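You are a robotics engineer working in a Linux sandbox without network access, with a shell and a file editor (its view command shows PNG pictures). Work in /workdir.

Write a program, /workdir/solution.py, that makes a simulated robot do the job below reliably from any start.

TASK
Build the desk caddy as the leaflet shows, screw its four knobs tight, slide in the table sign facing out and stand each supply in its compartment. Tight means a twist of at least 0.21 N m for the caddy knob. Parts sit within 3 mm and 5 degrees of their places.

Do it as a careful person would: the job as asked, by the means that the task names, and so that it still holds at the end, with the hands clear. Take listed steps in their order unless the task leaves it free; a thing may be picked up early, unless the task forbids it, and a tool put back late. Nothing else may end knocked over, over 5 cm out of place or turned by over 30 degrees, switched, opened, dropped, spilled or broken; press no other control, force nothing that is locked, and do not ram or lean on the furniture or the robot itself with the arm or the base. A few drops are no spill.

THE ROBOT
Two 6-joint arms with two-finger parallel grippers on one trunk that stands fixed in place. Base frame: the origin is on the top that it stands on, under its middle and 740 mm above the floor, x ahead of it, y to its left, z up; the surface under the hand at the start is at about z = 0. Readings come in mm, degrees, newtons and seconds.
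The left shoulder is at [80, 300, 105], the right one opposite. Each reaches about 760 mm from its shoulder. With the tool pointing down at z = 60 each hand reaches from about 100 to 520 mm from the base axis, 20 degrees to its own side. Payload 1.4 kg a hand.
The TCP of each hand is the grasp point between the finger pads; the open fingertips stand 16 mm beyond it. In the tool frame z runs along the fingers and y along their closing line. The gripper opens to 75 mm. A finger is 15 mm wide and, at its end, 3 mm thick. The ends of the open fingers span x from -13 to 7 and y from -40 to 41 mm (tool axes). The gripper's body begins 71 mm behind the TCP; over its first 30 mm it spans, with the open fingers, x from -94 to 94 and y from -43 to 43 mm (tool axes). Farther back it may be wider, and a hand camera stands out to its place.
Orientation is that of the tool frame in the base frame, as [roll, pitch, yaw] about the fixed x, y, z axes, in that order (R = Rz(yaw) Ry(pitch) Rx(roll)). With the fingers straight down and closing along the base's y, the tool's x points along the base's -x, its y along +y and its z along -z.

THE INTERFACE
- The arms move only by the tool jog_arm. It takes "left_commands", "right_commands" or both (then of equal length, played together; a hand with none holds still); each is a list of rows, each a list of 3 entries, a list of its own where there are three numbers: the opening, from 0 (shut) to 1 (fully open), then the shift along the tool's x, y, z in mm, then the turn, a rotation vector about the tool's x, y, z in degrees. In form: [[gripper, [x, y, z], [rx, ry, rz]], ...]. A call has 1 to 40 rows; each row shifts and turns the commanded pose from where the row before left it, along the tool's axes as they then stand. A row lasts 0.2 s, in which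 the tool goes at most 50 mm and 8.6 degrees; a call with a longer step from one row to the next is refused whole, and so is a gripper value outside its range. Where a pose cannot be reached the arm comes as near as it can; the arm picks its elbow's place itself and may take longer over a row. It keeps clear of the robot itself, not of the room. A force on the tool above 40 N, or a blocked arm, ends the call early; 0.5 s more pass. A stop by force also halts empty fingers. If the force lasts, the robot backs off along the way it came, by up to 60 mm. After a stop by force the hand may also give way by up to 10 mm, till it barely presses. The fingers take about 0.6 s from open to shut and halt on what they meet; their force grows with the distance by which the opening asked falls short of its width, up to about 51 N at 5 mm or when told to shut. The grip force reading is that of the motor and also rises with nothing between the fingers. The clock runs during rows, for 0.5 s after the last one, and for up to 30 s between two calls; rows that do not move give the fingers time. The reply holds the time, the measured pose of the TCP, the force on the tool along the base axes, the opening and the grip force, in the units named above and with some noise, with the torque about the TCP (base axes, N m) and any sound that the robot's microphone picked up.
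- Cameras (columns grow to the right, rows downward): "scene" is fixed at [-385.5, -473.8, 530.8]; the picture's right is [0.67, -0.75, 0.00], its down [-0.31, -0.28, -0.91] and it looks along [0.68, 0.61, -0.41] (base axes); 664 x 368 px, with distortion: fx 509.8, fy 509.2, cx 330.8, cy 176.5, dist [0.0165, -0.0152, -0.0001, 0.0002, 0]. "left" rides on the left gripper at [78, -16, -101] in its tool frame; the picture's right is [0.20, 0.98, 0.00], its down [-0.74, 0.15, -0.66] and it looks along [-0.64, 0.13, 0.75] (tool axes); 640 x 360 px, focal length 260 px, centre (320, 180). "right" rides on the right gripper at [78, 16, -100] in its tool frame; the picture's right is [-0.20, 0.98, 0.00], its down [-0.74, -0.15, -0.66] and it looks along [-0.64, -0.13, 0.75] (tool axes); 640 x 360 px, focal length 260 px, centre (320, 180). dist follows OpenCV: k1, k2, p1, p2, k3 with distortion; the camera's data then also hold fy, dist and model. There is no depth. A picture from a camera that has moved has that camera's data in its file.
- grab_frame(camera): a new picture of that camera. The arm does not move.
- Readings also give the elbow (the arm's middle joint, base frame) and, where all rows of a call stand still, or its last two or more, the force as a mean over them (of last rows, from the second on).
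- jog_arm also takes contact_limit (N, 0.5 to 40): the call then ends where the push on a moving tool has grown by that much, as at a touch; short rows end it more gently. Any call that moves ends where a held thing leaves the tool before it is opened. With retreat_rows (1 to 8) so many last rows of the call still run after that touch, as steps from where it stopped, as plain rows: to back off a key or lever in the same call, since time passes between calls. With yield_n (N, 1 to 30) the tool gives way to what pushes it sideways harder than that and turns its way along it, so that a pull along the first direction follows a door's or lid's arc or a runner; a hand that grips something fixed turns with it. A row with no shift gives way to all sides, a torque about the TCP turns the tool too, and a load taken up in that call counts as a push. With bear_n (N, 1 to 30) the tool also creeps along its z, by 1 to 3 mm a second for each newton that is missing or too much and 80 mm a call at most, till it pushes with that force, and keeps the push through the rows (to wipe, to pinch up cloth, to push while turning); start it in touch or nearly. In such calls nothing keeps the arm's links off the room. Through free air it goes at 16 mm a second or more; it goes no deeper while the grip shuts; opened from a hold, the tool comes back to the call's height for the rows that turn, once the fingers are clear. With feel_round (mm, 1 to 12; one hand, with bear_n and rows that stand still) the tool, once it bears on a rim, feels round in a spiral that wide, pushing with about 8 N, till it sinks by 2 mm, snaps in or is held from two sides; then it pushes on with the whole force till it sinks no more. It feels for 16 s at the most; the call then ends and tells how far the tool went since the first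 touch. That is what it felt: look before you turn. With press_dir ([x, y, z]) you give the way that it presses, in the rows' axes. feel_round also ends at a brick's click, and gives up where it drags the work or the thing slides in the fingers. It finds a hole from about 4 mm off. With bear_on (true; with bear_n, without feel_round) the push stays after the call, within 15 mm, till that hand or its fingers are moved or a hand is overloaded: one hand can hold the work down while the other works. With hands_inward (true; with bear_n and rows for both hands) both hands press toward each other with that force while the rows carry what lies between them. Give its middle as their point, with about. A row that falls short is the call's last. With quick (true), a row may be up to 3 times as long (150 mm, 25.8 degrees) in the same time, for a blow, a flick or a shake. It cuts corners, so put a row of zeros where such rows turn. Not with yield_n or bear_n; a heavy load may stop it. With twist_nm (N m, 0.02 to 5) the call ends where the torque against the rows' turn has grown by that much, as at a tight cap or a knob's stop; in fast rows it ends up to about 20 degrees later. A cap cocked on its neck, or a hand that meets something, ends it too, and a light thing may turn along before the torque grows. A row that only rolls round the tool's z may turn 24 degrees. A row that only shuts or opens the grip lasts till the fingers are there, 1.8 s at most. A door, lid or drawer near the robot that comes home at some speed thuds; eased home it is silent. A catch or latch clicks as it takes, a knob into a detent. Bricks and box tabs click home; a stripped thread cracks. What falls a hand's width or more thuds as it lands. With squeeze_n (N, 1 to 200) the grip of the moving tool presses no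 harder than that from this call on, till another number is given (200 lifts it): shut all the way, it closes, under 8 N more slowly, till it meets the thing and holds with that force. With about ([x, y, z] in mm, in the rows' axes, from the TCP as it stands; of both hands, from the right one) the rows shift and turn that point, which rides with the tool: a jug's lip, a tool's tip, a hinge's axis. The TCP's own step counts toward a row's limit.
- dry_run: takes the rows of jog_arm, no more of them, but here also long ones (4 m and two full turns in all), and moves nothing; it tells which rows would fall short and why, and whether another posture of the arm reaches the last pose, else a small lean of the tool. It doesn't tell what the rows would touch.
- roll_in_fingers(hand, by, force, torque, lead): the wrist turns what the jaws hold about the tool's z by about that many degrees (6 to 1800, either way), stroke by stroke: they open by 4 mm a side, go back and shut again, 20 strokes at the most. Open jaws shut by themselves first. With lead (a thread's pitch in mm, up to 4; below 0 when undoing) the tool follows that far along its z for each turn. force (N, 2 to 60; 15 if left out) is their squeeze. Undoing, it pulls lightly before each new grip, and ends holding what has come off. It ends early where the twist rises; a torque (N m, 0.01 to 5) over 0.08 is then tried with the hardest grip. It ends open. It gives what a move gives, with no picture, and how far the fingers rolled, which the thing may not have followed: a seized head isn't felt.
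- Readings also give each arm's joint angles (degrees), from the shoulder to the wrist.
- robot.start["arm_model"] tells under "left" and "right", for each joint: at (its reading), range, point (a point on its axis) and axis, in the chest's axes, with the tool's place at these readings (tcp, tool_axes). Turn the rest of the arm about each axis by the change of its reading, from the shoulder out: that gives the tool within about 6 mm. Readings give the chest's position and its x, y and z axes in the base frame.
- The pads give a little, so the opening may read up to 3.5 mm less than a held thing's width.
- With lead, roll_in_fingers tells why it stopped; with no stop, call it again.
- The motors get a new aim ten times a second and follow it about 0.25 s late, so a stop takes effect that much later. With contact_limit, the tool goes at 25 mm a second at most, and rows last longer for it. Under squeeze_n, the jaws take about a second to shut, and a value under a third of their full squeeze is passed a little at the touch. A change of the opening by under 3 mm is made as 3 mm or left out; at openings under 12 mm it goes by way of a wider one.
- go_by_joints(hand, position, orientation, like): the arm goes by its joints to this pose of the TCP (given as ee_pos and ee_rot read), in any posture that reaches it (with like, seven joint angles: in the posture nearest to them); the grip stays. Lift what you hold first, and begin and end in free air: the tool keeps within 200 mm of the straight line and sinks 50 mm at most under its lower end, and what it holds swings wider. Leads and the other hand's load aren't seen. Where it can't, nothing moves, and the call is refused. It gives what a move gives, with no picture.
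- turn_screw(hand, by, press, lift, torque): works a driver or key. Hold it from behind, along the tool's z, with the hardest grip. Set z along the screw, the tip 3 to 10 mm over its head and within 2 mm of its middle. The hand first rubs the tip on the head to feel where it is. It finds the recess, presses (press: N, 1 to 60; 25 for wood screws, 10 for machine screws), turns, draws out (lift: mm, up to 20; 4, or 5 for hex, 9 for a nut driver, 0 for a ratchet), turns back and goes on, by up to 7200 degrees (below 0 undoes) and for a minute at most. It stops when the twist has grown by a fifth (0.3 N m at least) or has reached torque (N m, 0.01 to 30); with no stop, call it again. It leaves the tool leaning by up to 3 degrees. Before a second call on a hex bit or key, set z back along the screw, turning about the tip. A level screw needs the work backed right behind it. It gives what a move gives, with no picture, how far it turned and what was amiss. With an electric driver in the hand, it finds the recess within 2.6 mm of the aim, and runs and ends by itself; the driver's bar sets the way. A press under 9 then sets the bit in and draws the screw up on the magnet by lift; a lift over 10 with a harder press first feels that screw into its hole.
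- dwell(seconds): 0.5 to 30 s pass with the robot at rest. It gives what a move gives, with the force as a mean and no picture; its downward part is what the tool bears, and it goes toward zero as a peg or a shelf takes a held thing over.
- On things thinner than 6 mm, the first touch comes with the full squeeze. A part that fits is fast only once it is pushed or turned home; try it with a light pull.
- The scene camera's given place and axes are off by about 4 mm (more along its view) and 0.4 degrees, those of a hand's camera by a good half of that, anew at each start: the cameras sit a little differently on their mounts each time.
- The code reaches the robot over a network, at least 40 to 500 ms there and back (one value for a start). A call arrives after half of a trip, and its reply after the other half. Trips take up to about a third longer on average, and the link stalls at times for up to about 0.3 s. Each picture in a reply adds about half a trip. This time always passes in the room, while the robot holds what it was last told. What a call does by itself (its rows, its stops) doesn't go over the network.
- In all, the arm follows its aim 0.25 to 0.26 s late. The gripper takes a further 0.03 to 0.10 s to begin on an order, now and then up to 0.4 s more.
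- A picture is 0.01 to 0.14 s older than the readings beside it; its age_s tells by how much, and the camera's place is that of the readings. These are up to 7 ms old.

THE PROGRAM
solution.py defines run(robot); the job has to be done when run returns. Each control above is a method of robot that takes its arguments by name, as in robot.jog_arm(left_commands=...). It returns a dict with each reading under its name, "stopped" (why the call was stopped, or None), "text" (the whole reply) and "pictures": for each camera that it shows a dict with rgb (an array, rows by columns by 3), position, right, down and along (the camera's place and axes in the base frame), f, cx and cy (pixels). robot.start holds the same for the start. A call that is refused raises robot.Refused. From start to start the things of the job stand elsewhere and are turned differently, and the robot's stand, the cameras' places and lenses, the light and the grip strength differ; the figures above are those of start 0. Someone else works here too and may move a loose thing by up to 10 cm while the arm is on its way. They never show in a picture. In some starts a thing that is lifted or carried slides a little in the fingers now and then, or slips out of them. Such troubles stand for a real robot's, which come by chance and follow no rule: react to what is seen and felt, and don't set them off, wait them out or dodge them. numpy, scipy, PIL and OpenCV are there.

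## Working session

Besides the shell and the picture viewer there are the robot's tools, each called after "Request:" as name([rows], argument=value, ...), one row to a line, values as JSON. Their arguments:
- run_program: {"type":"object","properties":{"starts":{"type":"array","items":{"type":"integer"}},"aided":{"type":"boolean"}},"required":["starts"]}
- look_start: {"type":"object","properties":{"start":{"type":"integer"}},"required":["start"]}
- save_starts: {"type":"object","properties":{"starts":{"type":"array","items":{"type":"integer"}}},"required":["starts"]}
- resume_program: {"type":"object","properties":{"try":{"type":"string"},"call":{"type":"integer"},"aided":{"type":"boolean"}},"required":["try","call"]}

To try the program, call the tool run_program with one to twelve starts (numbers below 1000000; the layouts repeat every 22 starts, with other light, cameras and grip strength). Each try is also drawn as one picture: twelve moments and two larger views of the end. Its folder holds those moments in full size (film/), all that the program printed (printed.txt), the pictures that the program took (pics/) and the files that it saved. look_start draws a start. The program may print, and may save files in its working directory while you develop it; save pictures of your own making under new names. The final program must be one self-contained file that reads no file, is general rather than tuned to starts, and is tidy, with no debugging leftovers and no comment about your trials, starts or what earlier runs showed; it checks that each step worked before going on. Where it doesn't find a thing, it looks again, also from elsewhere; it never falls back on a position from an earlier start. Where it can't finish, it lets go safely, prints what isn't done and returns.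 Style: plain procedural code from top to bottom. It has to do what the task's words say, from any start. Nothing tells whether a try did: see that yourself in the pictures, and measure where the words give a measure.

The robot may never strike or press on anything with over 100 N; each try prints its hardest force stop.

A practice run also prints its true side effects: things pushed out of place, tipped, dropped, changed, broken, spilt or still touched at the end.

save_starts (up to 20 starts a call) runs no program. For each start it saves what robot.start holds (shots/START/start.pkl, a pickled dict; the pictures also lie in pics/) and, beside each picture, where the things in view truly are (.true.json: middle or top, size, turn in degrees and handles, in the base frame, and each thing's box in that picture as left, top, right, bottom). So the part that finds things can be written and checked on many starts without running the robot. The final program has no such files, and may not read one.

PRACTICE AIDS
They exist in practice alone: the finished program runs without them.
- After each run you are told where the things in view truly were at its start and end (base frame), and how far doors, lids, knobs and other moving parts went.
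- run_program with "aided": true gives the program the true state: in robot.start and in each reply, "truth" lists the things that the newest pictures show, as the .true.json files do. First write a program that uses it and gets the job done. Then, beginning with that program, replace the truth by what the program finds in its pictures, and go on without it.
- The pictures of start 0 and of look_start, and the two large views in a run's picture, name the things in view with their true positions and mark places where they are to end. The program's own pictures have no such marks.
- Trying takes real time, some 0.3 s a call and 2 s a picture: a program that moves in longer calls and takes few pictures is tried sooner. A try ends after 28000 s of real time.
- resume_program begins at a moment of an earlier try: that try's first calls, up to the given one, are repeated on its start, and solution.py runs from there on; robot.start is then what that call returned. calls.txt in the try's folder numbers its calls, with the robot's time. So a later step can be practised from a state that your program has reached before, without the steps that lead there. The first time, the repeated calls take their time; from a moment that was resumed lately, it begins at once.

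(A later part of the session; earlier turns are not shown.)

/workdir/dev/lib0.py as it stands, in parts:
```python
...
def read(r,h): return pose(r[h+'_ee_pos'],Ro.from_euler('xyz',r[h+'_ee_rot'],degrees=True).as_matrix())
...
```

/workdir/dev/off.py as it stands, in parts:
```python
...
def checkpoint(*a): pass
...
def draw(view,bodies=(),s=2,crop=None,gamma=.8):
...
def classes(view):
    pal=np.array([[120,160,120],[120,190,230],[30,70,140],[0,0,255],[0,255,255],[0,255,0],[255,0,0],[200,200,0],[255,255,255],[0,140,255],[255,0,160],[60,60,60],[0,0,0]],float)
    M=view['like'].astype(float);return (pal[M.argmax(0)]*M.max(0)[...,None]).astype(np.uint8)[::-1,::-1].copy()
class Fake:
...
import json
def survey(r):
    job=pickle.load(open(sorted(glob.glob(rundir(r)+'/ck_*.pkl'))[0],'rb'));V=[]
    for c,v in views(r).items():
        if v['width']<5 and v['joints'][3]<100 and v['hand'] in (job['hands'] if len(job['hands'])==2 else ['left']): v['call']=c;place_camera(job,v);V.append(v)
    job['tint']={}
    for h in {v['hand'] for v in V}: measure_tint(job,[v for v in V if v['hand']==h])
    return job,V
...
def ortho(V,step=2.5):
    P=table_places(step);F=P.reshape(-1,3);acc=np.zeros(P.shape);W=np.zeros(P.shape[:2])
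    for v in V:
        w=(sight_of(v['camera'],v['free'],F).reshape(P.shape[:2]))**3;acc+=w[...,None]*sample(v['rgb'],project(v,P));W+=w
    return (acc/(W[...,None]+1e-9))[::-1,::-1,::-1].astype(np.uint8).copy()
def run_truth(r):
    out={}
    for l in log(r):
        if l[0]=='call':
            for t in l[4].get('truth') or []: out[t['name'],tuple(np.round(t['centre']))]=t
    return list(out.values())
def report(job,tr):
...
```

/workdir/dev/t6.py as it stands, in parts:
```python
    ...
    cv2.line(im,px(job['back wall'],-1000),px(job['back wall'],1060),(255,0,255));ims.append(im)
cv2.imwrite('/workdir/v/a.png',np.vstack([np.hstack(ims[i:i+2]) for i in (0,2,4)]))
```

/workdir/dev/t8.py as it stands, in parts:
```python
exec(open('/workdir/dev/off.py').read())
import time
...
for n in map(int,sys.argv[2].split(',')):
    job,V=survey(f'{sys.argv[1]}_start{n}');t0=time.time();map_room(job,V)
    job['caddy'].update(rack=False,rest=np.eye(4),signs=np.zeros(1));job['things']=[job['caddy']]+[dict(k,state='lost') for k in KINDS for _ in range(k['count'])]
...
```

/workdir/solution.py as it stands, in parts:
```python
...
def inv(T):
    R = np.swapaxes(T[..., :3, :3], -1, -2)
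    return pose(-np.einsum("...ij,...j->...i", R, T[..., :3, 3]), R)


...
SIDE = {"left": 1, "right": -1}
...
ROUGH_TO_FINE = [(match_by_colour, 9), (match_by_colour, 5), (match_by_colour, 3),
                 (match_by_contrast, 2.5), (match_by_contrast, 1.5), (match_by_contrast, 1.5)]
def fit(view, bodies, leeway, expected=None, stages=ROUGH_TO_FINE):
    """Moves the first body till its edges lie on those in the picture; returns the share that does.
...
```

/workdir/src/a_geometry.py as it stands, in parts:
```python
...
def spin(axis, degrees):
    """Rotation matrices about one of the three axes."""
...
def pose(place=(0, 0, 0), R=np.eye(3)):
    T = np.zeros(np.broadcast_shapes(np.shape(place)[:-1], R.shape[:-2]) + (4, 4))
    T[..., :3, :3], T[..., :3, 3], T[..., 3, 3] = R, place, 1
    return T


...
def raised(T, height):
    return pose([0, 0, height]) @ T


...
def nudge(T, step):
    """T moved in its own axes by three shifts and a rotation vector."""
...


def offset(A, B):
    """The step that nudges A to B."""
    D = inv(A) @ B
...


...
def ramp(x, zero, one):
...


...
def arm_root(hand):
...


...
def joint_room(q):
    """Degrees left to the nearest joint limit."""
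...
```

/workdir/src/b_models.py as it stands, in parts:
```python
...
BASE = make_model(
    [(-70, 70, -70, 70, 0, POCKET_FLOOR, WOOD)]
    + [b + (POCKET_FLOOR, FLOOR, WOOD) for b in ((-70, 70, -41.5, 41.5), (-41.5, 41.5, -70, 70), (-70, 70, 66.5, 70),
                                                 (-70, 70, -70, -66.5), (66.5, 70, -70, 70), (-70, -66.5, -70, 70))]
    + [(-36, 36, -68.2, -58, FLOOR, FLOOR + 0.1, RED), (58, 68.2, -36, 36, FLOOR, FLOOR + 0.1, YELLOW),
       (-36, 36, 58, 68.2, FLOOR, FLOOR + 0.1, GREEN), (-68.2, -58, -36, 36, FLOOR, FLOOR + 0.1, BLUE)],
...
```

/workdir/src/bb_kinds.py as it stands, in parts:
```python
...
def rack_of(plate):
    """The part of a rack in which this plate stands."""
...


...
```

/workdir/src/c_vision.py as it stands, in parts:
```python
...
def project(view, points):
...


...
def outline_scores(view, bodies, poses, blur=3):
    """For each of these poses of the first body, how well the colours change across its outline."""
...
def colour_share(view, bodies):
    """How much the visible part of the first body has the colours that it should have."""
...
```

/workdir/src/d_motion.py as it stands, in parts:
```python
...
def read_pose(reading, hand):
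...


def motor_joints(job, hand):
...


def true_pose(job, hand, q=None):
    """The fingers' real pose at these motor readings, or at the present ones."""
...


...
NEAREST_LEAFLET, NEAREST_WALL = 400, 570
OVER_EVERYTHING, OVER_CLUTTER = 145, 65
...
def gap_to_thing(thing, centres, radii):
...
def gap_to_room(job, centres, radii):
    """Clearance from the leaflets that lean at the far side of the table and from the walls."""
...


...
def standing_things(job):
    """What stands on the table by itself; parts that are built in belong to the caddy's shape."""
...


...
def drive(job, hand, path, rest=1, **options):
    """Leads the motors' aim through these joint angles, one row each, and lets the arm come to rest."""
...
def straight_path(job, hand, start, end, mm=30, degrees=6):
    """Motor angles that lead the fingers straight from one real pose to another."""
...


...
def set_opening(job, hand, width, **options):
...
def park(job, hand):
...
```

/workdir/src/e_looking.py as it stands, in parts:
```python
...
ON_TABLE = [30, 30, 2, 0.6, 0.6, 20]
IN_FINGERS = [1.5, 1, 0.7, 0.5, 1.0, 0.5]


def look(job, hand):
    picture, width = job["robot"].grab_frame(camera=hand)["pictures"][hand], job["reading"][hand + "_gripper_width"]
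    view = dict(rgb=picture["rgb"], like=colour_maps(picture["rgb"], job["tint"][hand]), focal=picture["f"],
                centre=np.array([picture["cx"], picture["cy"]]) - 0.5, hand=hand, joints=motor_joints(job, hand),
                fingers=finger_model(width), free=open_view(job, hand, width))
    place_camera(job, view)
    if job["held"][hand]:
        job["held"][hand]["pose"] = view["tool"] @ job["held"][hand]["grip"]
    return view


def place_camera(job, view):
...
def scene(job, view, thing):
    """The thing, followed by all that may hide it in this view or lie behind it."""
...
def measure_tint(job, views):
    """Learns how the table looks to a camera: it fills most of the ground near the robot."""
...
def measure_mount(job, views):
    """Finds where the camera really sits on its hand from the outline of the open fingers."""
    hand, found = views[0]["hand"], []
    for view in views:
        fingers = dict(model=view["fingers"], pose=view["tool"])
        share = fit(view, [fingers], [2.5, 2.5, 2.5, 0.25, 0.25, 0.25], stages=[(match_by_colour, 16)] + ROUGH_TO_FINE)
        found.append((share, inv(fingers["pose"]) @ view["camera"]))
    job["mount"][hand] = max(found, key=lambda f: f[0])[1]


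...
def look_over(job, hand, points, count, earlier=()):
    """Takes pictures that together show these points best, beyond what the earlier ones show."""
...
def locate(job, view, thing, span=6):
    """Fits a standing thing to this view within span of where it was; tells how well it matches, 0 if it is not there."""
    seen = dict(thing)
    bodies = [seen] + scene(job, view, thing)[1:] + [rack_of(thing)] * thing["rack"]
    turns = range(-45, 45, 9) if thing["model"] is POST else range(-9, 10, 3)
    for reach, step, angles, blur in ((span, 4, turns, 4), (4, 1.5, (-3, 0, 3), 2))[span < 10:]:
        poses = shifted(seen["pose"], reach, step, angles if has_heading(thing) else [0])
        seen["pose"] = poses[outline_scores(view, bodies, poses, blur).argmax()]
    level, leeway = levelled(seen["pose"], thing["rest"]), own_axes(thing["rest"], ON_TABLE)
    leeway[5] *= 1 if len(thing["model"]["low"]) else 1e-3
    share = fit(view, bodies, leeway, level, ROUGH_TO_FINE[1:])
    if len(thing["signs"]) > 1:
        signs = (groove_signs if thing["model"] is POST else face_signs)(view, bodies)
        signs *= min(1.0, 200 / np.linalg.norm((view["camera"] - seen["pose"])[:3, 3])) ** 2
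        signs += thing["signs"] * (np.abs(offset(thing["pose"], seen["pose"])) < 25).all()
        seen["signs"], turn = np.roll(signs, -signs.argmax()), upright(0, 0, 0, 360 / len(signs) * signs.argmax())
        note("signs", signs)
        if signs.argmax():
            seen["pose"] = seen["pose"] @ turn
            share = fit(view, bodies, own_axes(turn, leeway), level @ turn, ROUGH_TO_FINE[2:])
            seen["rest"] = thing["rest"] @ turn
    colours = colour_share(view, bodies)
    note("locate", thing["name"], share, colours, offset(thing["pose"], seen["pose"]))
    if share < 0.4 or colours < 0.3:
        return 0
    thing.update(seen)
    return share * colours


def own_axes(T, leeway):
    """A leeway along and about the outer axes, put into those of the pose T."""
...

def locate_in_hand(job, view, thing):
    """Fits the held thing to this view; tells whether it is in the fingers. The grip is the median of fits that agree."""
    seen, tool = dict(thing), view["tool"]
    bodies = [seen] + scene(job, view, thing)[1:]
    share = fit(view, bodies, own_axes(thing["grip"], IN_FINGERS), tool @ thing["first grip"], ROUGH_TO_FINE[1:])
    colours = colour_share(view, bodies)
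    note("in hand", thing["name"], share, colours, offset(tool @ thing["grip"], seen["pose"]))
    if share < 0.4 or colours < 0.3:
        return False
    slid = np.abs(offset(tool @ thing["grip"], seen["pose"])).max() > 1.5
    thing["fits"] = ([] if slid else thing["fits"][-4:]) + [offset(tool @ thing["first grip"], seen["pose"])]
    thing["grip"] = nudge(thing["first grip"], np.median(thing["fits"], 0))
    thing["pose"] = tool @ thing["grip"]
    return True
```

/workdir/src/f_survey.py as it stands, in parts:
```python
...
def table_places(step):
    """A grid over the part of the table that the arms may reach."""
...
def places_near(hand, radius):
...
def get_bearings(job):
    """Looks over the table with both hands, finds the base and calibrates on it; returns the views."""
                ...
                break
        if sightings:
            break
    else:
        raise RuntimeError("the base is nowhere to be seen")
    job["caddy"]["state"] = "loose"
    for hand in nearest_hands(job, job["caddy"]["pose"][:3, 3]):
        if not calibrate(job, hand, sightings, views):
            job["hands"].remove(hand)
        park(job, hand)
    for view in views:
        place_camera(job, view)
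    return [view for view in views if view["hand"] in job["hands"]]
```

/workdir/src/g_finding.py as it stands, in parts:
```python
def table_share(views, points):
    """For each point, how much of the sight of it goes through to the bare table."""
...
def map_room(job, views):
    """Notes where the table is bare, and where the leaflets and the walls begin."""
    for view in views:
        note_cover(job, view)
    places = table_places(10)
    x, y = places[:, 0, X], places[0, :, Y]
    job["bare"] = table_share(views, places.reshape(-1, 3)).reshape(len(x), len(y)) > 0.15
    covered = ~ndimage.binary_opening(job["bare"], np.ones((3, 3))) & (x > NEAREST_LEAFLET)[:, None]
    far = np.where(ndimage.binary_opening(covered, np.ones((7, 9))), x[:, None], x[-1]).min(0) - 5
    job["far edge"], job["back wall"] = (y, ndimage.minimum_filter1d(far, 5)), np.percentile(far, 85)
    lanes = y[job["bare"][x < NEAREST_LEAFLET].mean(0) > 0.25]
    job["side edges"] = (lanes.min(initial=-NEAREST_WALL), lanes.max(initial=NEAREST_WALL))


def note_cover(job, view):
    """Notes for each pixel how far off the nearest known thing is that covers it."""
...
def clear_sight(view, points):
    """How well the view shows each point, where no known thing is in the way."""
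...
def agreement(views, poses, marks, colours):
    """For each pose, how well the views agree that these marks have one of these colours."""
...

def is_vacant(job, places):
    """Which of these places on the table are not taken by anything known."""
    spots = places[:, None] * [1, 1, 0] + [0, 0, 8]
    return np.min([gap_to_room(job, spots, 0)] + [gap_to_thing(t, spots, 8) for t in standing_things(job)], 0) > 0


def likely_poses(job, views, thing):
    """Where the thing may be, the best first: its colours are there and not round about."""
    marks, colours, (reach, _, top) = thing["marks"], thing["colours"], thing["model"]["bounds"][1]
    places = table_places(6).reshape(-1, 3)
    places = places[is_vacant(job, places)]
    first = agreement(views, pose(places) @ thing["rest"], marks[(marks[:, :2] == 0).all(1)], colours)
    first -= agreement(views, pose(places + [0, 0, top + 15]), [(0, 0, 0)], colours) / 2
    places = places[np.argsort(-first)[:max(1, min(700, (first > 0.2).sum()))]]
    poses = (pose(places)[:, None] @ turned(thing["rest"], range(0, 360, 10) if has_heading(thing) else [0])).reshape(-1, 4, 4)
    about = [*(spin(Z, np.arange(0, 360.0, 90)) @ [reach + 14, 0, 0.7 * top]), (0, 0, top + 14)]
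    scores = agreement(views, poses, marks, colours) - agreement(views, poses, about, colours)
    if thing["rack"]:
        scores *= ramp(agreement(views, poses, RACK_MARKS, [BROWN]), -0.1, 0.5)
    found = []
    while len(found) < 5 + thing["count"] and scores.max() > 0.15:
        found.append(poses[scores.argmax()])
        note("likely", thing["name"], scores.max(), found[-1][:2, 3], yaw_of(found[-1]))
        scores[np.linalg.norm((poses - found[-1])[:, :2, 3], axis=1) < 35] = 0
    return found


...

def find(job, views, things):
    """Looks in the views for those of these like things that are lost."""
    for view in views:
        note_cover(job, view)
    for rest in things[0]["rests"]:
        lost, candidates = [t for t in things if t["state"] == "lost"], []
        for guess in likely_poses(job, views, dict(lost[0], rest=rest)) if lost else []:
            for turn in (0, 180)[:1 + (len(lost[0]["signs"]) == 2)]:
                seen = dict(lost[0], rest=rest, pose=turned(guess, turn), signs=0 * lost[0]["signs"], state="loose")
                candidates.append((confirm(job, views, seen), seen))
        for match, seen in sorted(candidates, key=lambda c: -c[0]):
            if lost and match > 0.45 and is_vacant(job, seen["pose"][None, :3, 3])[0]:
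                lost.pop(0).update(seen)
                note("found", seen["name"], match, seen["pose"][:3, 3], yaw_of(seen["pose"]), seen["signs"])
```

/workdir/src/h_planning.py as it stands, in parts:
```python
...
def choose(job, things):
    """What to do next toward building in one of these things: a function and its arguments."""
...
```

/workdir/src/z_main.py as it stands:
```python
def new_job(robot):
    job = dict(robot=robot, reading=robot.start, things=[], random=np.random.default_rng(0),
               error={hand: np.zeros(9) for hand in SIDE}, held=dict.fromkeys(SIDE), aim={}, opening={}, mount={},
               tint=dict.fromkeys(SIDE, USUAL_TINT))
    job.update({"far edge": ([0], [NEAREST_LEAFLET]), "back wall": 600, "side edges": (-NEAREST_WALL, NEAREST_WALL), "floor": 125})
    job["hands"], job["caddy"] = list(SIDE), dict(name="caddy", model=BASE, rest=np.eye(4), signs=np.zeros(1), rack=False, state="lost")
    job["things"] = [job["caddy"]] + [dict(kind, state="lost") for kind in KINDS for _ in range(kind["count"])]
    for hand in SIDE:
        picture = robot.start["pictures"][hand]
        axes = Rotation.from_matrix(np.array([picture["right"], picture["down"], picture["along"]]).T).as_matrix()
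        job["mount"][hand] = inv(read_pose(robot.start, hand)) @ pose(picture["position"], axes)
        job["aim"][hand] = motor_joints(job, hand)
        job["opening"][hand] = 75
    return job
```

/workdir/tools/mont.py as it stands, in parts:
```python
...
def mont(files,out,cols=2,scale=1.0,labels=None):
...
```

```bash
cd /workdir && python3 - <<'EOF'
def sub(f,a,b,n=1):
    s=open(f).read(); assert s.count(a)>=1,(f,a); open(f,'w').write(s.replace(a,b,n))
f='src/f_survey.py'
sub(f,'''    for hand in SIDE:
        first = look(job, hand)
        park(job, hand)
        measure_mount(job, [first, look(job, hand)])
        set_opening(job, hand, 0)
    for _ in range(3):
        for hand in SIDE:
            views += look_over(job, hand, places_near(hand, 680), 8, [v for v in views if v["hand"] == hand])
            park(job, hand)
''','''    open_views = {hand: [look(job, hand)] for hand in SIDE}
    for hand in SIDE:
        park(job, hand)
        open_views[hand].append(look(job, hand))
        set_opening(job, hand, 0)
    for _ in range(3):
        for hand in SIDE:
            views += look_over(job, hand, places_near(hand, 680), 8, [v for v in views if v["hand"] == hand])
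            measure_tint(job, [v for v in views + open_views[hand] if v["hand"] == hand])
            measure_mount(job, open_views[hand])
        for view in views:
            place_camera(job, view)
''')
sub(f,'''            job["hands"].remove(hand)
        park(job, hand)
''','''            job["hands"].remove(hand)
''')
f='src/e_looking.py'
sub(f,'''        fingers = dict(model=view["fingers"], pose=view["tool"])
        share =''','''        place_camera(job, view)
        fingers = dict(model=view["fingers"], pose=view["tool"])
        share =''')
sub(f,'''    for reach, step, angles, blur in ((span, 4, turns, 4), (4, 1.5, (-3, 0, 3), 2))[span < 10:]:
''','''    stages = [(span, 8, range(-42, 43, 6), 6)] * (span > 40) + [(min(span, 28), 4, turns, 4)] * (span > 10) + [(4, 1.5, (-3, 0, 3), 2)]
    for reach, step, angles, blur in stages:
''')
s=open(f).read();a=s.index('def locate_in_hand(')
s=s[:a]+'''def locate_in_hand(job, view, thing):
    """Fits the held thing to this view, also as if it had slid; tells whether it is in the fingers.

    The grip is the median of the last fits that agree.
    """
    tool, around, fits = view["tool"], scene(job, view, thing)[1:], []
    slides = tool @ SLIDES @ thing["grip"]
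    slid = slides[outline_scores(view, [thing] + around, slides, 2).argmax()]
    for start, expected, trust in ((thing["pose"], tool @ thing["first grip"], 1.2), (slid, slid, 1.0)):
        bodies = [dict(thing, pose=start)] + around
        share = fit(view, bodies, own_axes(thing["grip"], IN_FINGERS), expected, ROUGH_TO_FINE[1:])
        colours = colour_share(view, bodies)
        fits.append((trust * share * colours * (share > 0.4 and colours > 0.3), inv(tool) @ bodies[0]["pose"]))
    match, grip = max(fits, key=lambda f: f[0])
    note("in hand", thing["name"], fits[0][0] / 1.2, fits[1][0], offset(thing["grip"], grip))
    if not match:
        return False
    if np.abs(offset(thing["grip"], grip)).max() > 2:
        thing["first grip"], thing["fits"] = grip, []
    thing["fits"] = thing["fits"][-4:] + [offset(thing["first grip"], grip)]
    thing["grip"] = nudge(thing["first grip"], np.median(thing["fits"], 0))
    thing["pose"] = tool @ thing["grip"]
    return True


'''
s=s.replace('''IN_FINGERS = [1.5, 1, 0.7, 0.5, 1.0, 0.5]
''','''IN_FINGERS = [1.5, 1, 0.7, 0.5, 1.0, 0.5]
SLIDES = np.array([pose([x, 0, z], spin(Y, turn)) for x in range(-8, 9, 2) for z in range(-8, 17, 2) for turn in range(-18, 19, 3)])
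''')
open(f,'w').write(s)
f='src/g_finding.py'
sub(f,'''    job["bare"] = table_share(views, places.reshape(-1, 3)).reshape(len(x), len(y)) > 0.15
    covered = ~ndimage.binary_opening(job["bare"], np.ones((3, 3)))''','''    bare = table_share(views, places.reshape(-1, 3)).reshape(len(x), len(y)) > 0.15
    covered = ~ndimage.binary_opening(bare, np.ones((3, 3)))''')
sub(f,'''    lanes = y[job["bare"][x < NEAREST_LEAFLET].mean(0) > 0.25]
    job["side edges"] = (lanes.min(initial=-NEAREST_WALL), lanes.max(initial=NEAREST_WALL))
''','''    lanes = y[bare[x < NEAREST_LEAFLET].mean(0) > 0.25]
    job["side edges"] = (lanes.min(initial=-NEAREST_WALL), lanes.max(initial=NEAREST_WALL))
    job["clutter"] = KDTree(places[~bare][is_vacant(job, places[~bare], 25), :2])
''')
sub(f,'"""Notes where the table is bare, and where the leaflets and the walls begin."""','"""Notes where the leaflets and the walls begin, and where the table is covered by something unknown."""')
sub(f,'''def is_vacant(job, places):
    """Which of these places on the table are not taken by anything known."""
    spots = places[:, None] * [1, 1, 0] + [0, 0, 8]
    return np.min([gap_to_room(job, spots, 0)] + [gap_to_thing(t, spots, 8) for t in standing_things(job)], 0) > 0
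''','''def is_vacant(job, places, margin=8):
    """Which of these places on the table are not taken by anything known."""
    spots = places[:, None] * [1, 1, 0] + [0, 0, 8]
    return np.min([gap_to_room(job, spots, 0)] + [gap_to_thing(t, spots, margin) for t in standing_things(job)], 0) > 0
''')
sub(f,'''def find(job, views, things):
    """Looks in the views for those of these like things that are lost."""
    for view in views:
        note_cover(job, view)
    for rest in things[0]["rests"]:
        lost, candidates = [t for t in things if t["state"] == "lost"], []
        for guess in likely_poses(job, views, dict(lost[0], rest=rest)) if lost else []:
''','''def find(job, views, kind):
    """Looks in the views for the lost things of this kind."""
    for rest in kind["rests"]:
        lost, candidates = [t for t in lost_things(job) if t["name"] == kind["name"]], []
        for view in views if lost else []:
            note_cover(job, view)
        for guess in likely_poses(job, views, dict(lost[0], rest=rest)) if lost else []:
''')
sub(f,'''                lost.pop(0).update(seen)
''','''                lost.pop(0).update(seen)
                job["racks"] += [rack_of(seen)] * seen["rack"]
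''')
open(f,'a').write('''def lost_things(job):
    return [t for t in job["things"] if t["state"] == "lost"]


def find_caddy(job, views):
    """Looks in the views for the caddy near where it was."""
    seen = [dict(job["caddy"]) for _ in views]
    matches = [locate(job, view, caddy, 112) for view, caddy in zip(views, seen)]
    if max(matches, default=0) > 0.4:
        job["caddy"].update(seen[np.argmax(matches)], state="loose")


def look_round(job, places, count, earlier=()):
    """Takes up to count pictures of these places with each hand that is near them."""
    views = []
    for hand in job["hands"]:
        near = places[np.linalg.norm(places - arm_root(hand), axis=1) < 660]
        if len(near) > len(places) / 5:
            views += look_over(job, hand, near[::1 + len(near) // 400], count, [*earlier, *views])
    return views


def survey(job):
    """Maps the table and finds the things on it, with closer looks at all that is not bare table."""
    views = get_bearings(job)
    map_room(job, views)
    for _ in range(3):
        views += look_round(job, np.pad(job["clutter"].data, ((0, 0), (0, 1))), 4, views)
        for kind in KINDS:
            find(job, views, kind)
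        map_room(job, views)
        if not lost_things(job):
            break
    job["floor"] = OVER_CLUTTER


def search(job, thing):
    """Looks for a lost thing, first round where it was last seen and then farther off."""
    job["floor"], views, places = OVER_EVERYTHING, [], table_places(25).reshape(-1, 3)
    for hand in [hand for hand in job["hands"] if not job["held"][hand]]:
        job["opening"][hand] = 0
    for radius, count in ((150, 3), (300, 4), (2000, 8)):
        near = places[np.linalg.norm(places - thing.get("pose", job["caddy"]["pose"])[:3, 3], axis=1) < radius]
        views += look_round(job, near[gap_to_room(job, near[:, None], 0) > 0], count, views)
        if thing is job["caddy"]:
            find_caddy(job, views)
        else:
            find(job, views, thing)
        if thing["state"] != "lost":
            job["floor"] = OVER_CLUTTER
            return
    raise RuntimeError(f"the {thing['name']} is nowhere to be seen")


''')
open('src/z_main.py','w').write('''# ---------------------------------------------------------------- the job

def new_job(robot):
    caddy = dict(name="caddy", model=BASE, rest=np.eye(4), signs=np.zeros(1), rack=False, state="lost")
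    job = {"robot": robot, "reading": robot.start, "random": np.random.default_rng(0), "troubles": 0,
           "caddy": caddy, "things": [caddy] + [dict(kind, state="lost") for kind in KINDS for _ in range(kind["count"])],
           "racks": [], "far edge": ([0], [NEAREST_LEAFLET]), "back wall": 600, "side edges": (-NEAREST_WALL, NEAREST_WALL),
           "floor": OVER_EVERYTHING, "hands": list(SIDE), "at work": None, "held": dict.fromkeys(SIDE),
           "error": dict.fromkeys(SIDE, np.zeros(9)), "tint": dict.fromkeys(SIDE, USUAL_TINT),
           "opening": dict.fromkeys(SIDE, 75), "aim": {}, "mount": {}}
    for hand in SIDE:
        picture = robot.start["pictures"][hand]
        axes = Rotation.from_matrix(np.array([picture["right"], picture["down"], picture["along"]]).T).as_matrix()
        job["mount"][hand] = inv(read_pose(robot.start, hand)) @ pose(picture["position"], axes)
        job["aim"][hand] = motor_joints(job, hand)
    return job


def recover(job):
    """After a mishap, lifts the hand clear and notes whether it still holds its thing."""
    hand = job["at work"]
    if hand:
        thing = job["held"][hand]
        if thing and job["reading"][hand + "_gripper_width"] < max(1.2, thing["thickness"] - 5):
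            job["held"][hand], thing["state"] = None, "lost"
        start = true_pose(job, hand, job["aim"][hand])
        path = straight_path(job, hand, start, raised(start, np.clip(150 - start[Z, 3], 5, 70)), 10)
        drive(job, hand, path[np.minimum.accumulate(joint_room(path)) > 1])


def do_step(job, kinds):
    """Builds in all things of these kinds, trying again after mishaps; tells whether they are all in."""
    names, job["troubles"] = [kind["name"] for kind in kinds], 0
    for _ in range(40):
        left = [t for t in job["things"] if t["name"] in names and t["state"] != "built"]
        if not left or job["troubles"] > 8:
            break
        checkpoint(job, "before " + left[0]["name"])
        try:
            for thing in [job["caddy"]] + left:
                if thing["state"] == "lost":
                    search(job, thing)
            action, plan = choose(job, left)
            action(job, *plan)
        except (RuntimeError, job["robot"].Refused) as trouble:
            print("Trouble:", trouble)
            job["troubles"] += 1
            recover(job)
    return not left


def finish_job(job):
    for hand in SIDE:
        park(job, hand)
    left = [t["name"] for t in job["things"][1:] if t["state"] != "built"]
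    print("Not done: " + ", ".join(left) if left else "The caddy is built and filled.")


def run(robot):
    job = new_job(robot)
    try:
        survey(job)
        for kinds in STEPS:
            if not do_step(job, kinds):
                break
    except (RuntimeError, robot.Refused) as trouble:
        print("Trouble:", trouble)
    finish_job(job)
''')
EOF
cat > dev/t9.py <<'EOF'
exec(open('/workdir/dev/off.py').read().replace('def survey(r)','def old_survey(r)'))
import time
def note(*a): pass
ims=[]
for n in map(int,sys.argv[2].split(',')):
    old,V=old_survey(f'{sys.argv[1]}_start{n}');job=new_job(Fake(n));job.update({k:old[k] for k in('error','mount','tint','hands')});job['caddy'].update(pose=old['caddy']['pose'],state='loose');map_room(job,V)
    for k in KINDS: find(job,V,k)
    map_room(job,V);report(job,run_truth(f'{sys.argv[1]}_start{n}'))
    im=ortho(V)
    for x,y in job['clutter'].data: cv2.circle(im,(int((1060-y)/2.5),int((720-x)/2.5)),1,(255,0,255),-1)
    ims.append(im[40:,100:-150]);job.pop('robot');job['reading']={k:v for k,v in job['reading'].items() if k!='pictures'};pickle.dump(job,open(f'dev/job{n}.pkl','wb'))
mont(ims,2,'/workdir/v/a.png') if 0 else cv2.imwrite('/workdir/v/a.png',np.vstack([np.hstack(ims[i:i+2]) for i in range(0,len(ims),2)]))
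EOF
time python3 dev/t9.py 025 1,3,8,17
```

```text
  LOST table sign [[190.0, -355.0, 30.0]]
  frame [ 1.41  0.92 -1.15] median 3.6
  OFF knob [ 388.09 -156.44] [320.0, 104.0, 7.0] 275 0 [0.]
  OFF knob [ 127.32 -189.86] [320.0, 104.0, 7.0] 354 0 [0.]
  OFF knob [ 377.65 -242.22] [320.0, 104.0, 7.0] 357 0 [0.]
  LOST glue stick [[576.0, -25.0, 55.0]]
  LOST knob [[364.0, 20.0, 7.0], [386.0, 383.0, 7.0], [368.0, 314.0, 7.0]]
  frame [-5.39  1.16 -1.86] median 2.1
  OFF pencil tube [ 405.58 -230.22] [391.0, -231.0, 56.0] 11 0 [0.]
  OFF post [148.35 556.38] [160.0, 550.0, 33.0] 3 34 [ 2.69  0.56 -0.28  1.85]
  OFF post [378.75 536.51] [396.0, 527.0, 33.0] 6 -95 [ 0.34  0.14 -0.01  0.2 ]
  OFF post [124.39 454.89] [130.0, 450.0, 33.0] 4 100 [ 0.3  -0.06 -0.07  0.28]
  OFF knob [291.8  -95.38] [364.0, 20.0, 7.0] 148 0 [0.]
  LOST glue bottle [[115.0, -100.0, 29.0]]
  ? knob [ 23.45 107.43]
  ? knob [ 401.55 -145.87]
  ? knob [ 347.31 -295.78]
  ? knob [406.26  89.55]
  frame [-1.38  0.91  0.07] median 2.0
  OFF pencil tube [ 478.32 -397.63] [473.0, -386.0, 56.0] 11 0 [0.]
  OFF post [263.93 349.63] [258.0, 340.0, 33.0] 12 1 [ 1.65  0.14 -0.25  1.26]
  OFF post [383.27 196.18] [388.0, 200.0, 33.0] 7 69 [ 0.05 -0.07 -0.07  0.05]
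  LOST table sign [[190.0, -155.0, 30.0]]
  LOST post [[110.0, 55.0, 33.0], [143.0, 250.0, 33.0], [83.0, 419.0, 33.0], [263.0, 339.0, 33.0]]
  LOST knob [[236.0, -67.0, 7.0], [185.0, 104.0, 7.0]]
  frame [ 4.19 -3.68  1.65] median 3.2
  OFF post [ 89.78 421.76] [83.0, 419.0, 33.0] 2 -21 [ 1.25  0.28 -0.27  0.69]
  OFF post [269.16 334.98] [263.0, 339.0, 33.0] 1 -91 [0.1  0.07 0.   0.03]
  OFF knob [162.91   0.88] [236.0, -67.0, 7.0] 97 0 [0.]
real	2m29.605s
user	2m40.433s
sys	0m1.089s
```

View /workdir/v/a.png

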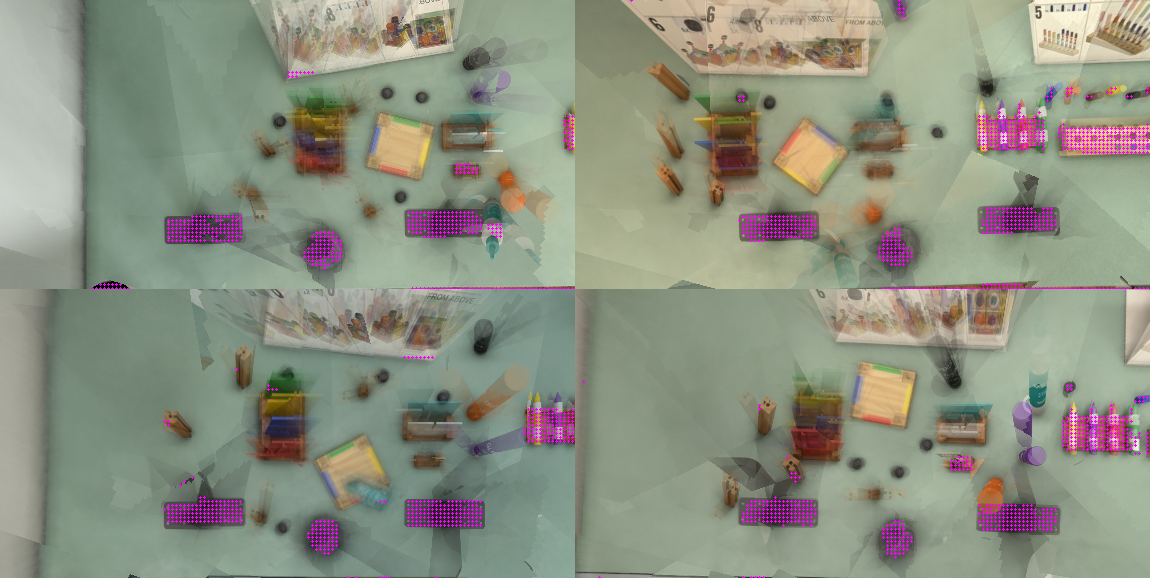

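```bash
cd /workdir && sed -i 's/def survey(r)/def old_survey(r)/' dev/off.py && sed -i "s/.replace('def survey(r)','def old_survey(r)')//" dev/t9.py && cat > dev/t10.py <<'EOF'
exec(open('/workdir/dev/off.py').read())
_n=note
def note(*a):
    if a[0] in('likely','confirm','found'): _n(*a)
ims=[]
for n in map(int,sys.argv[1].split(',')):
    old,V=old_survey(f'025_start{n}');job=pickle.load(open(f'dev/job{n}.pkl','rb'));t=next(t for t in job['things'] if t['name']=='table sign');t['state']='lost'
    find(job,V,SIGNS[0]);tr=[u for u in run_truth(f'025_start{n}') if 'sign' in u['name']][0];print(tr['centre'])
    P=np.array([tr['centre']],float);S=[clear_sight(v,P)[0] for v in V];print(np.round(S,2))
    for k in np.argsort(S)[::-1][:6]:
        v=V[k];u=np.array([639,359])-project(v,P)[0];im=draw(v,[],3,(u[0],u[1],32,32));c=cv2.resize(classes(v),None,fx=3,fy=3,interpolation=0)[max(0,int((u[1]-32)*3)):int((u[1]+32)*3),max(0,int((u[0]-32)*3)):int((u[0]+32)*3)]
        ims.append(cv2.resize(np.vstack([im,c]),(192,384)))
cv2.imwrite('v/a.png',np.vstack([np.hstack(ims[i:i+6]) for i in range(0,len(ims),6)]))
EOF
python3 dev/t10.py 1,17
```

```text
likely table sign 0.69 [ 266. -640.] -50.0
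likely table sign 0.64 [ 266. -598.] 140.0
likely table sign 0.59 [ 326. -688.] 50.0
likely table sign 0.58 [ 326. -724.] -60.0
likely table sign 0.58 [ 386. -862.] 40.0
likely table sign 0.56 [ 326. -598.] 50.0
confirm table sign [ 271.81 -659.16] [0.   0.23 0.   0.2  0.29 0.  ]
confirm table sign [ 273.89 -653.75] [0.   0.   0.   0.   0.24 0.27]
confirm table sign [ 263.91 -603.2 ] [0.15 0.25 0.   0.   0.17 0.2 ]
confirm table sign [ 266. -598.] [0 0 0 0 0 0]
confirm table sign [ 332.46 -659.86] [0.   0.   0.   0.19 0.25]
confirm table sign [ 327.68 -671.85] [0.   0.24 0.2  0.29 0.21]
confirm table sign [ 310.16 -749.65] [0.   0.   0.3  0.21]
confirm table sign [ 329.3  -690.89] [0.   0.   0.   0.22 0.29]
confirm table sign [ 386. -862.] [0 0]
confirm table sign [ 386. -862.] [0 0 0]
confirm table sign [ 322.46 -614.61] [0.   0.   0.   0.2  0.29 0.43]
confirm table sign [ 322.24 -615.17] [0.   0.2  0.25 0.21 0.27 0.42]
[190.0, -355.0, 30.0]
[0.   0.   0.   0.   0.   0.   0.   0.   0.   0.   0.   0.44 0.43 1.   0.77 0.   0.63 0.54 0.65 0.54 0.   0.   0.   0.   0.27 0.   0.   0.22 0.38 0.44 0.   0.47]
likely table sign 0.76 [ 182. -166.] -110.0
likely table sign 0.73 [ 224. -682.] 0.0
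likely table sign 0.71 [ 344. -694.] -100.0
likely table sign 0.58 [ 260. -208.] -50.0
likely table sign 0.56 [ 230. -634.] -20.0
likely table sign 0.54 [ 224. -520.] -90.0
confirm table sign [ 179.97 -159.03] [0.   0.3  0.5  0.32 0.  ]
confirm table sign [ 180.51 -158.66] [0.   0.   0.   0.24 0.31]
confirm table sign [ 224. -682.] []
confirm table sign [ 231.24 -671.94] [0.35]
confirm table sign [ 344. -694.] [0]
confirm table sign [ 344. -694.] [0]
confirm table sign [ 257.7  -200.63] [0.   0.   0.18 0.   0.  ]
confirm table sign [ 260. -208.] [0 0 0 0 0]
confirm table sign [ 222.39 -666.11] [0.44]
confirm table sign [ 230. -634.] [0]
confirm table sign [ 224. -520.] [0 0 0]
confirm table sign [ 252.07 -581.34] [0.   0.   0.26]
[190.0, -155.0, 30.0]
[0.   0.47 0.   0.   0.   0.   0.   0.46 0.44 0.   0.   1.   0.   0.   0.   0.   0.   0.48 0.   0.   0.   0.   0.   0.   0.   0.   0.   0.   0.   0.   0.   0.  ]Traceback (most recent call last):
  File "/workdir/dev/t10.py", line 12, in <module>
    ims.append(cv2.resize(np.vstack([im,c]),(192,384)))
               ~~~~~~~~~~^^^^^^^^^^^^^^^^^^^^^^^^^^^^^
cv2.error: OpenCV(4.12.0) /io/opencv/modules/imgproc/src/resize.cpp:4208: error: (-215:Assertion failed) !ssize.empty() in function 'resize'
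```

View /workdir/v/a.png

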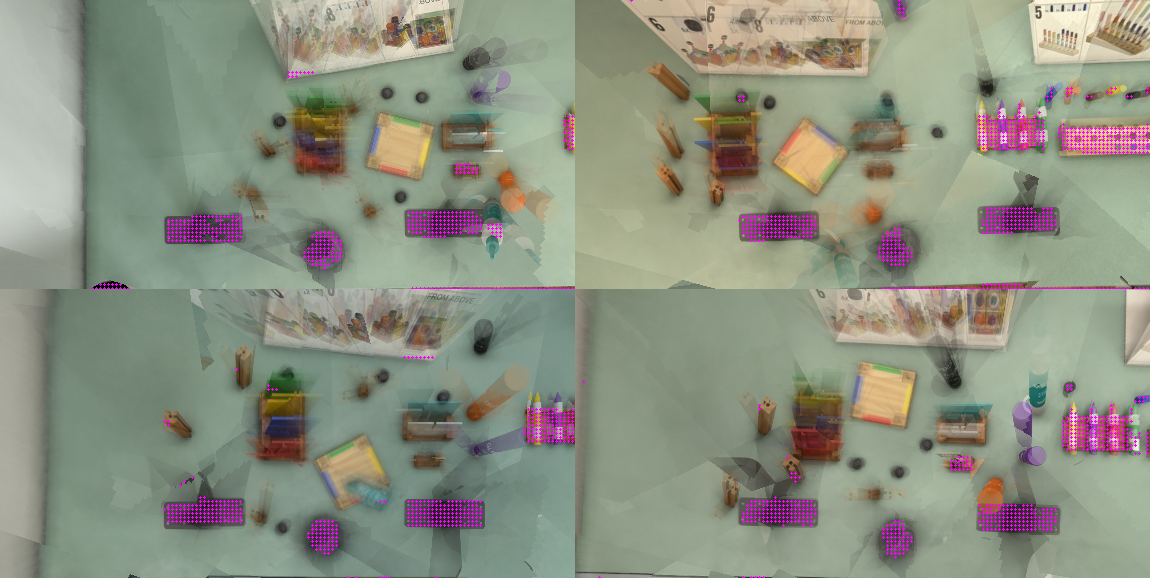

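```bash
cd /workdir && python3 - <<'EOF'
def sub(f,a,b,n=1):
    s=open(f).read(); assert s.count(a)>=1,(f,a); open(f,'w').write(s.replace(a,b,n))
f='src/g_finding.py'
sub(f,'''    places = places[np.argsort(-first)[:max(1, min(700, (first > 0.2).sum()))]]
''','''    alone = 1 - 0.25 * ramp(job["clutter"].query_ball_point(places[:, :2], 60, return_length=True), 20, 60)
    places = places[np.argsort(-first * alone)[:max(1, min(700, (first > 0.2).sum()))]]
''')
sub(f,'''    if thing["rack"]:
        scores *=''','''    if thing["rack"]:
        scores *=''')
s=open(f).read()
s=s.replace('''    alone = 1 - 0.25 * ramp(job["clutter"].query_ball_point(places[:, :2], 60, return_length=True), 20, 60)
    places = places[np.argsort(-first * alone)[:max''','''    places = places[np.argsort(-first * solitude(job, places))[:max''')
s=s.replace('''    scores = agreement(views, poses, marks, colours) - agreement(views, poses, about, colours)
''','''    scores = (agreement(views, poses, marks, colours) - agreement(views, poses, about, colours)) * solitude(job, poses[:, :3, 3])
''')
s=s.replace('''def likely_poses(''','''def solitude(job, places):
    """Less than 1 for places within something large and unknown."""
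    return 1 - 0.5 * ramp(job["clutter"].query_ball_point(places[:, :2], 60, return_length=True), 20, 50)


def likely_poses(''')
open(f,'w').write(s)
sub('src/e_looking.py','else range(-9, 10, 3)\n','else range(-20, 21, 4)\n')
sub('dev/t10.py',"v=V[k];u=","v=V[k]\n        if S[k]==0: ims.append(np.zeros((384,192,3),np.uint8));continue\n        u=")
EOF
python3 dev/t10.py 1,17
```

```text
likely table sign 0.55 [ 386. -862.] 40.0
likely table sign 0.55 [ 200. -358.] 70.0
likely table sign 0.53 [-100. -274.] 90.0
likely table sign 0.46 [ 272. -322.] -70.0
likely table sign 0.45 [ 272. -376.] -40.0
likely table sign 0.45 [ 266. -598.] 140.0
confirm table sign [ 386. -862.] [0 0]
confirm table sign [ 386. -862.] [0 0 0]
confirm table sign [ 195.71 -353.51] [0.28 0.85 0.62 0.   0.59 0.64]
confirm table sign [ 195.68 -353.31] [0.54 0.85 0.62 0.   0.59 0.64]
confirm table sign [-100. -274.] [0 0 0]
confirm table sign [-100. -274.] [0 0]
confirm table sign [ 264.88 -330.38] [0.42 0.   0.34 0.   0.35 0.  ]
confirm table sign [ 269.72 -333.28] [0.   0.   0.   0.   0.   0.33]
confirm table sign [ 265.95 -377.72] [0.   0.   0.49 0.   0.23 0.  ]
confirm table sign [ 261.64 -374.28] [0.   0.   0.41 0.   0.   0.26]
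confirm table sign [ 262.92 -608.97] [0.14 0.23 0.   0.   0.21 0.21]
confirm table sign [ 266. -598.] [0 0 0 0 0 0]
found table sign 0.7 [ 195.71 -353.51    5.  ] -88.82 [-0.67 -1.31]
[190.0, -355.0, 30.0]
[0.   0.   0.   0.   0.   0.   0.   0.   0.   0.   0.   0.44 0.43 1.   0.77 0.   0.63 0.54 0.65 0.54 0.   0.   0.   0.   0.27 0.   0.   0.22 0.38 0.44 0.   0.47]
likely table sign 0.75 [ 182. -166.] -110.0
likely table sign 0.71 [ 344. -694.] -100.0
likely table sign 0.58 [ 260. -208.] -50.0
likely table sign 0.54 [ 266. -118.] -160.0
likely table sign 0.52 [ 260. -172.] 40.0
likely table sign 0.46 [ 344. -640.] -70.0
confirm table sign [ 181.33 -159.25] [0.   0.26 0.5  0.31 0.38]
confirm table sign [ 181.76 -160.25] [0.   0.56 0.51 0.29 0.44]
confirm table sign [ 344. -694.] [0]
confirm table sign [ 344. -694.] [0]
confirm table sign [ 261.23 -205.4 ] [0.   0.   0.21 0.   0.  ]
confirm table sign [ 260.35 -202.83] [0.   0.23 0.   0.   0.  ]
confirm table sign [ 259.3  -111.74] [0.2  0.39 0.25 0.   0.   0.  ]
confirm table sign [ 267.29 -107.42] [0.   0.41 0.   0.   0.   0.  ]
confirm table sign [ 260. -172.] [0 0 0 0 0 0]
confirm table sign [ 260. -172.] [0 0 0 0 0 0]
confirm table sign [ 344. -640.] [0 0]
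confirm table sign [ 344. -640.] [0 0]
found table sign 0.5 [ 181.76 -160.25    5.  ] -92.21 [-0.11 -0.8 ]
[190.0, -155.0, 30.0]
[0.   0.47 0.   0.   0.   0.   0.   0.46 0.44 0.   0.   1.   0.   0.   0.   0.   0.   0.48 0.   0.   0.   0.   0.   0.   0.   0.   0.   0.   0.   0.   0.   0.  ]
```

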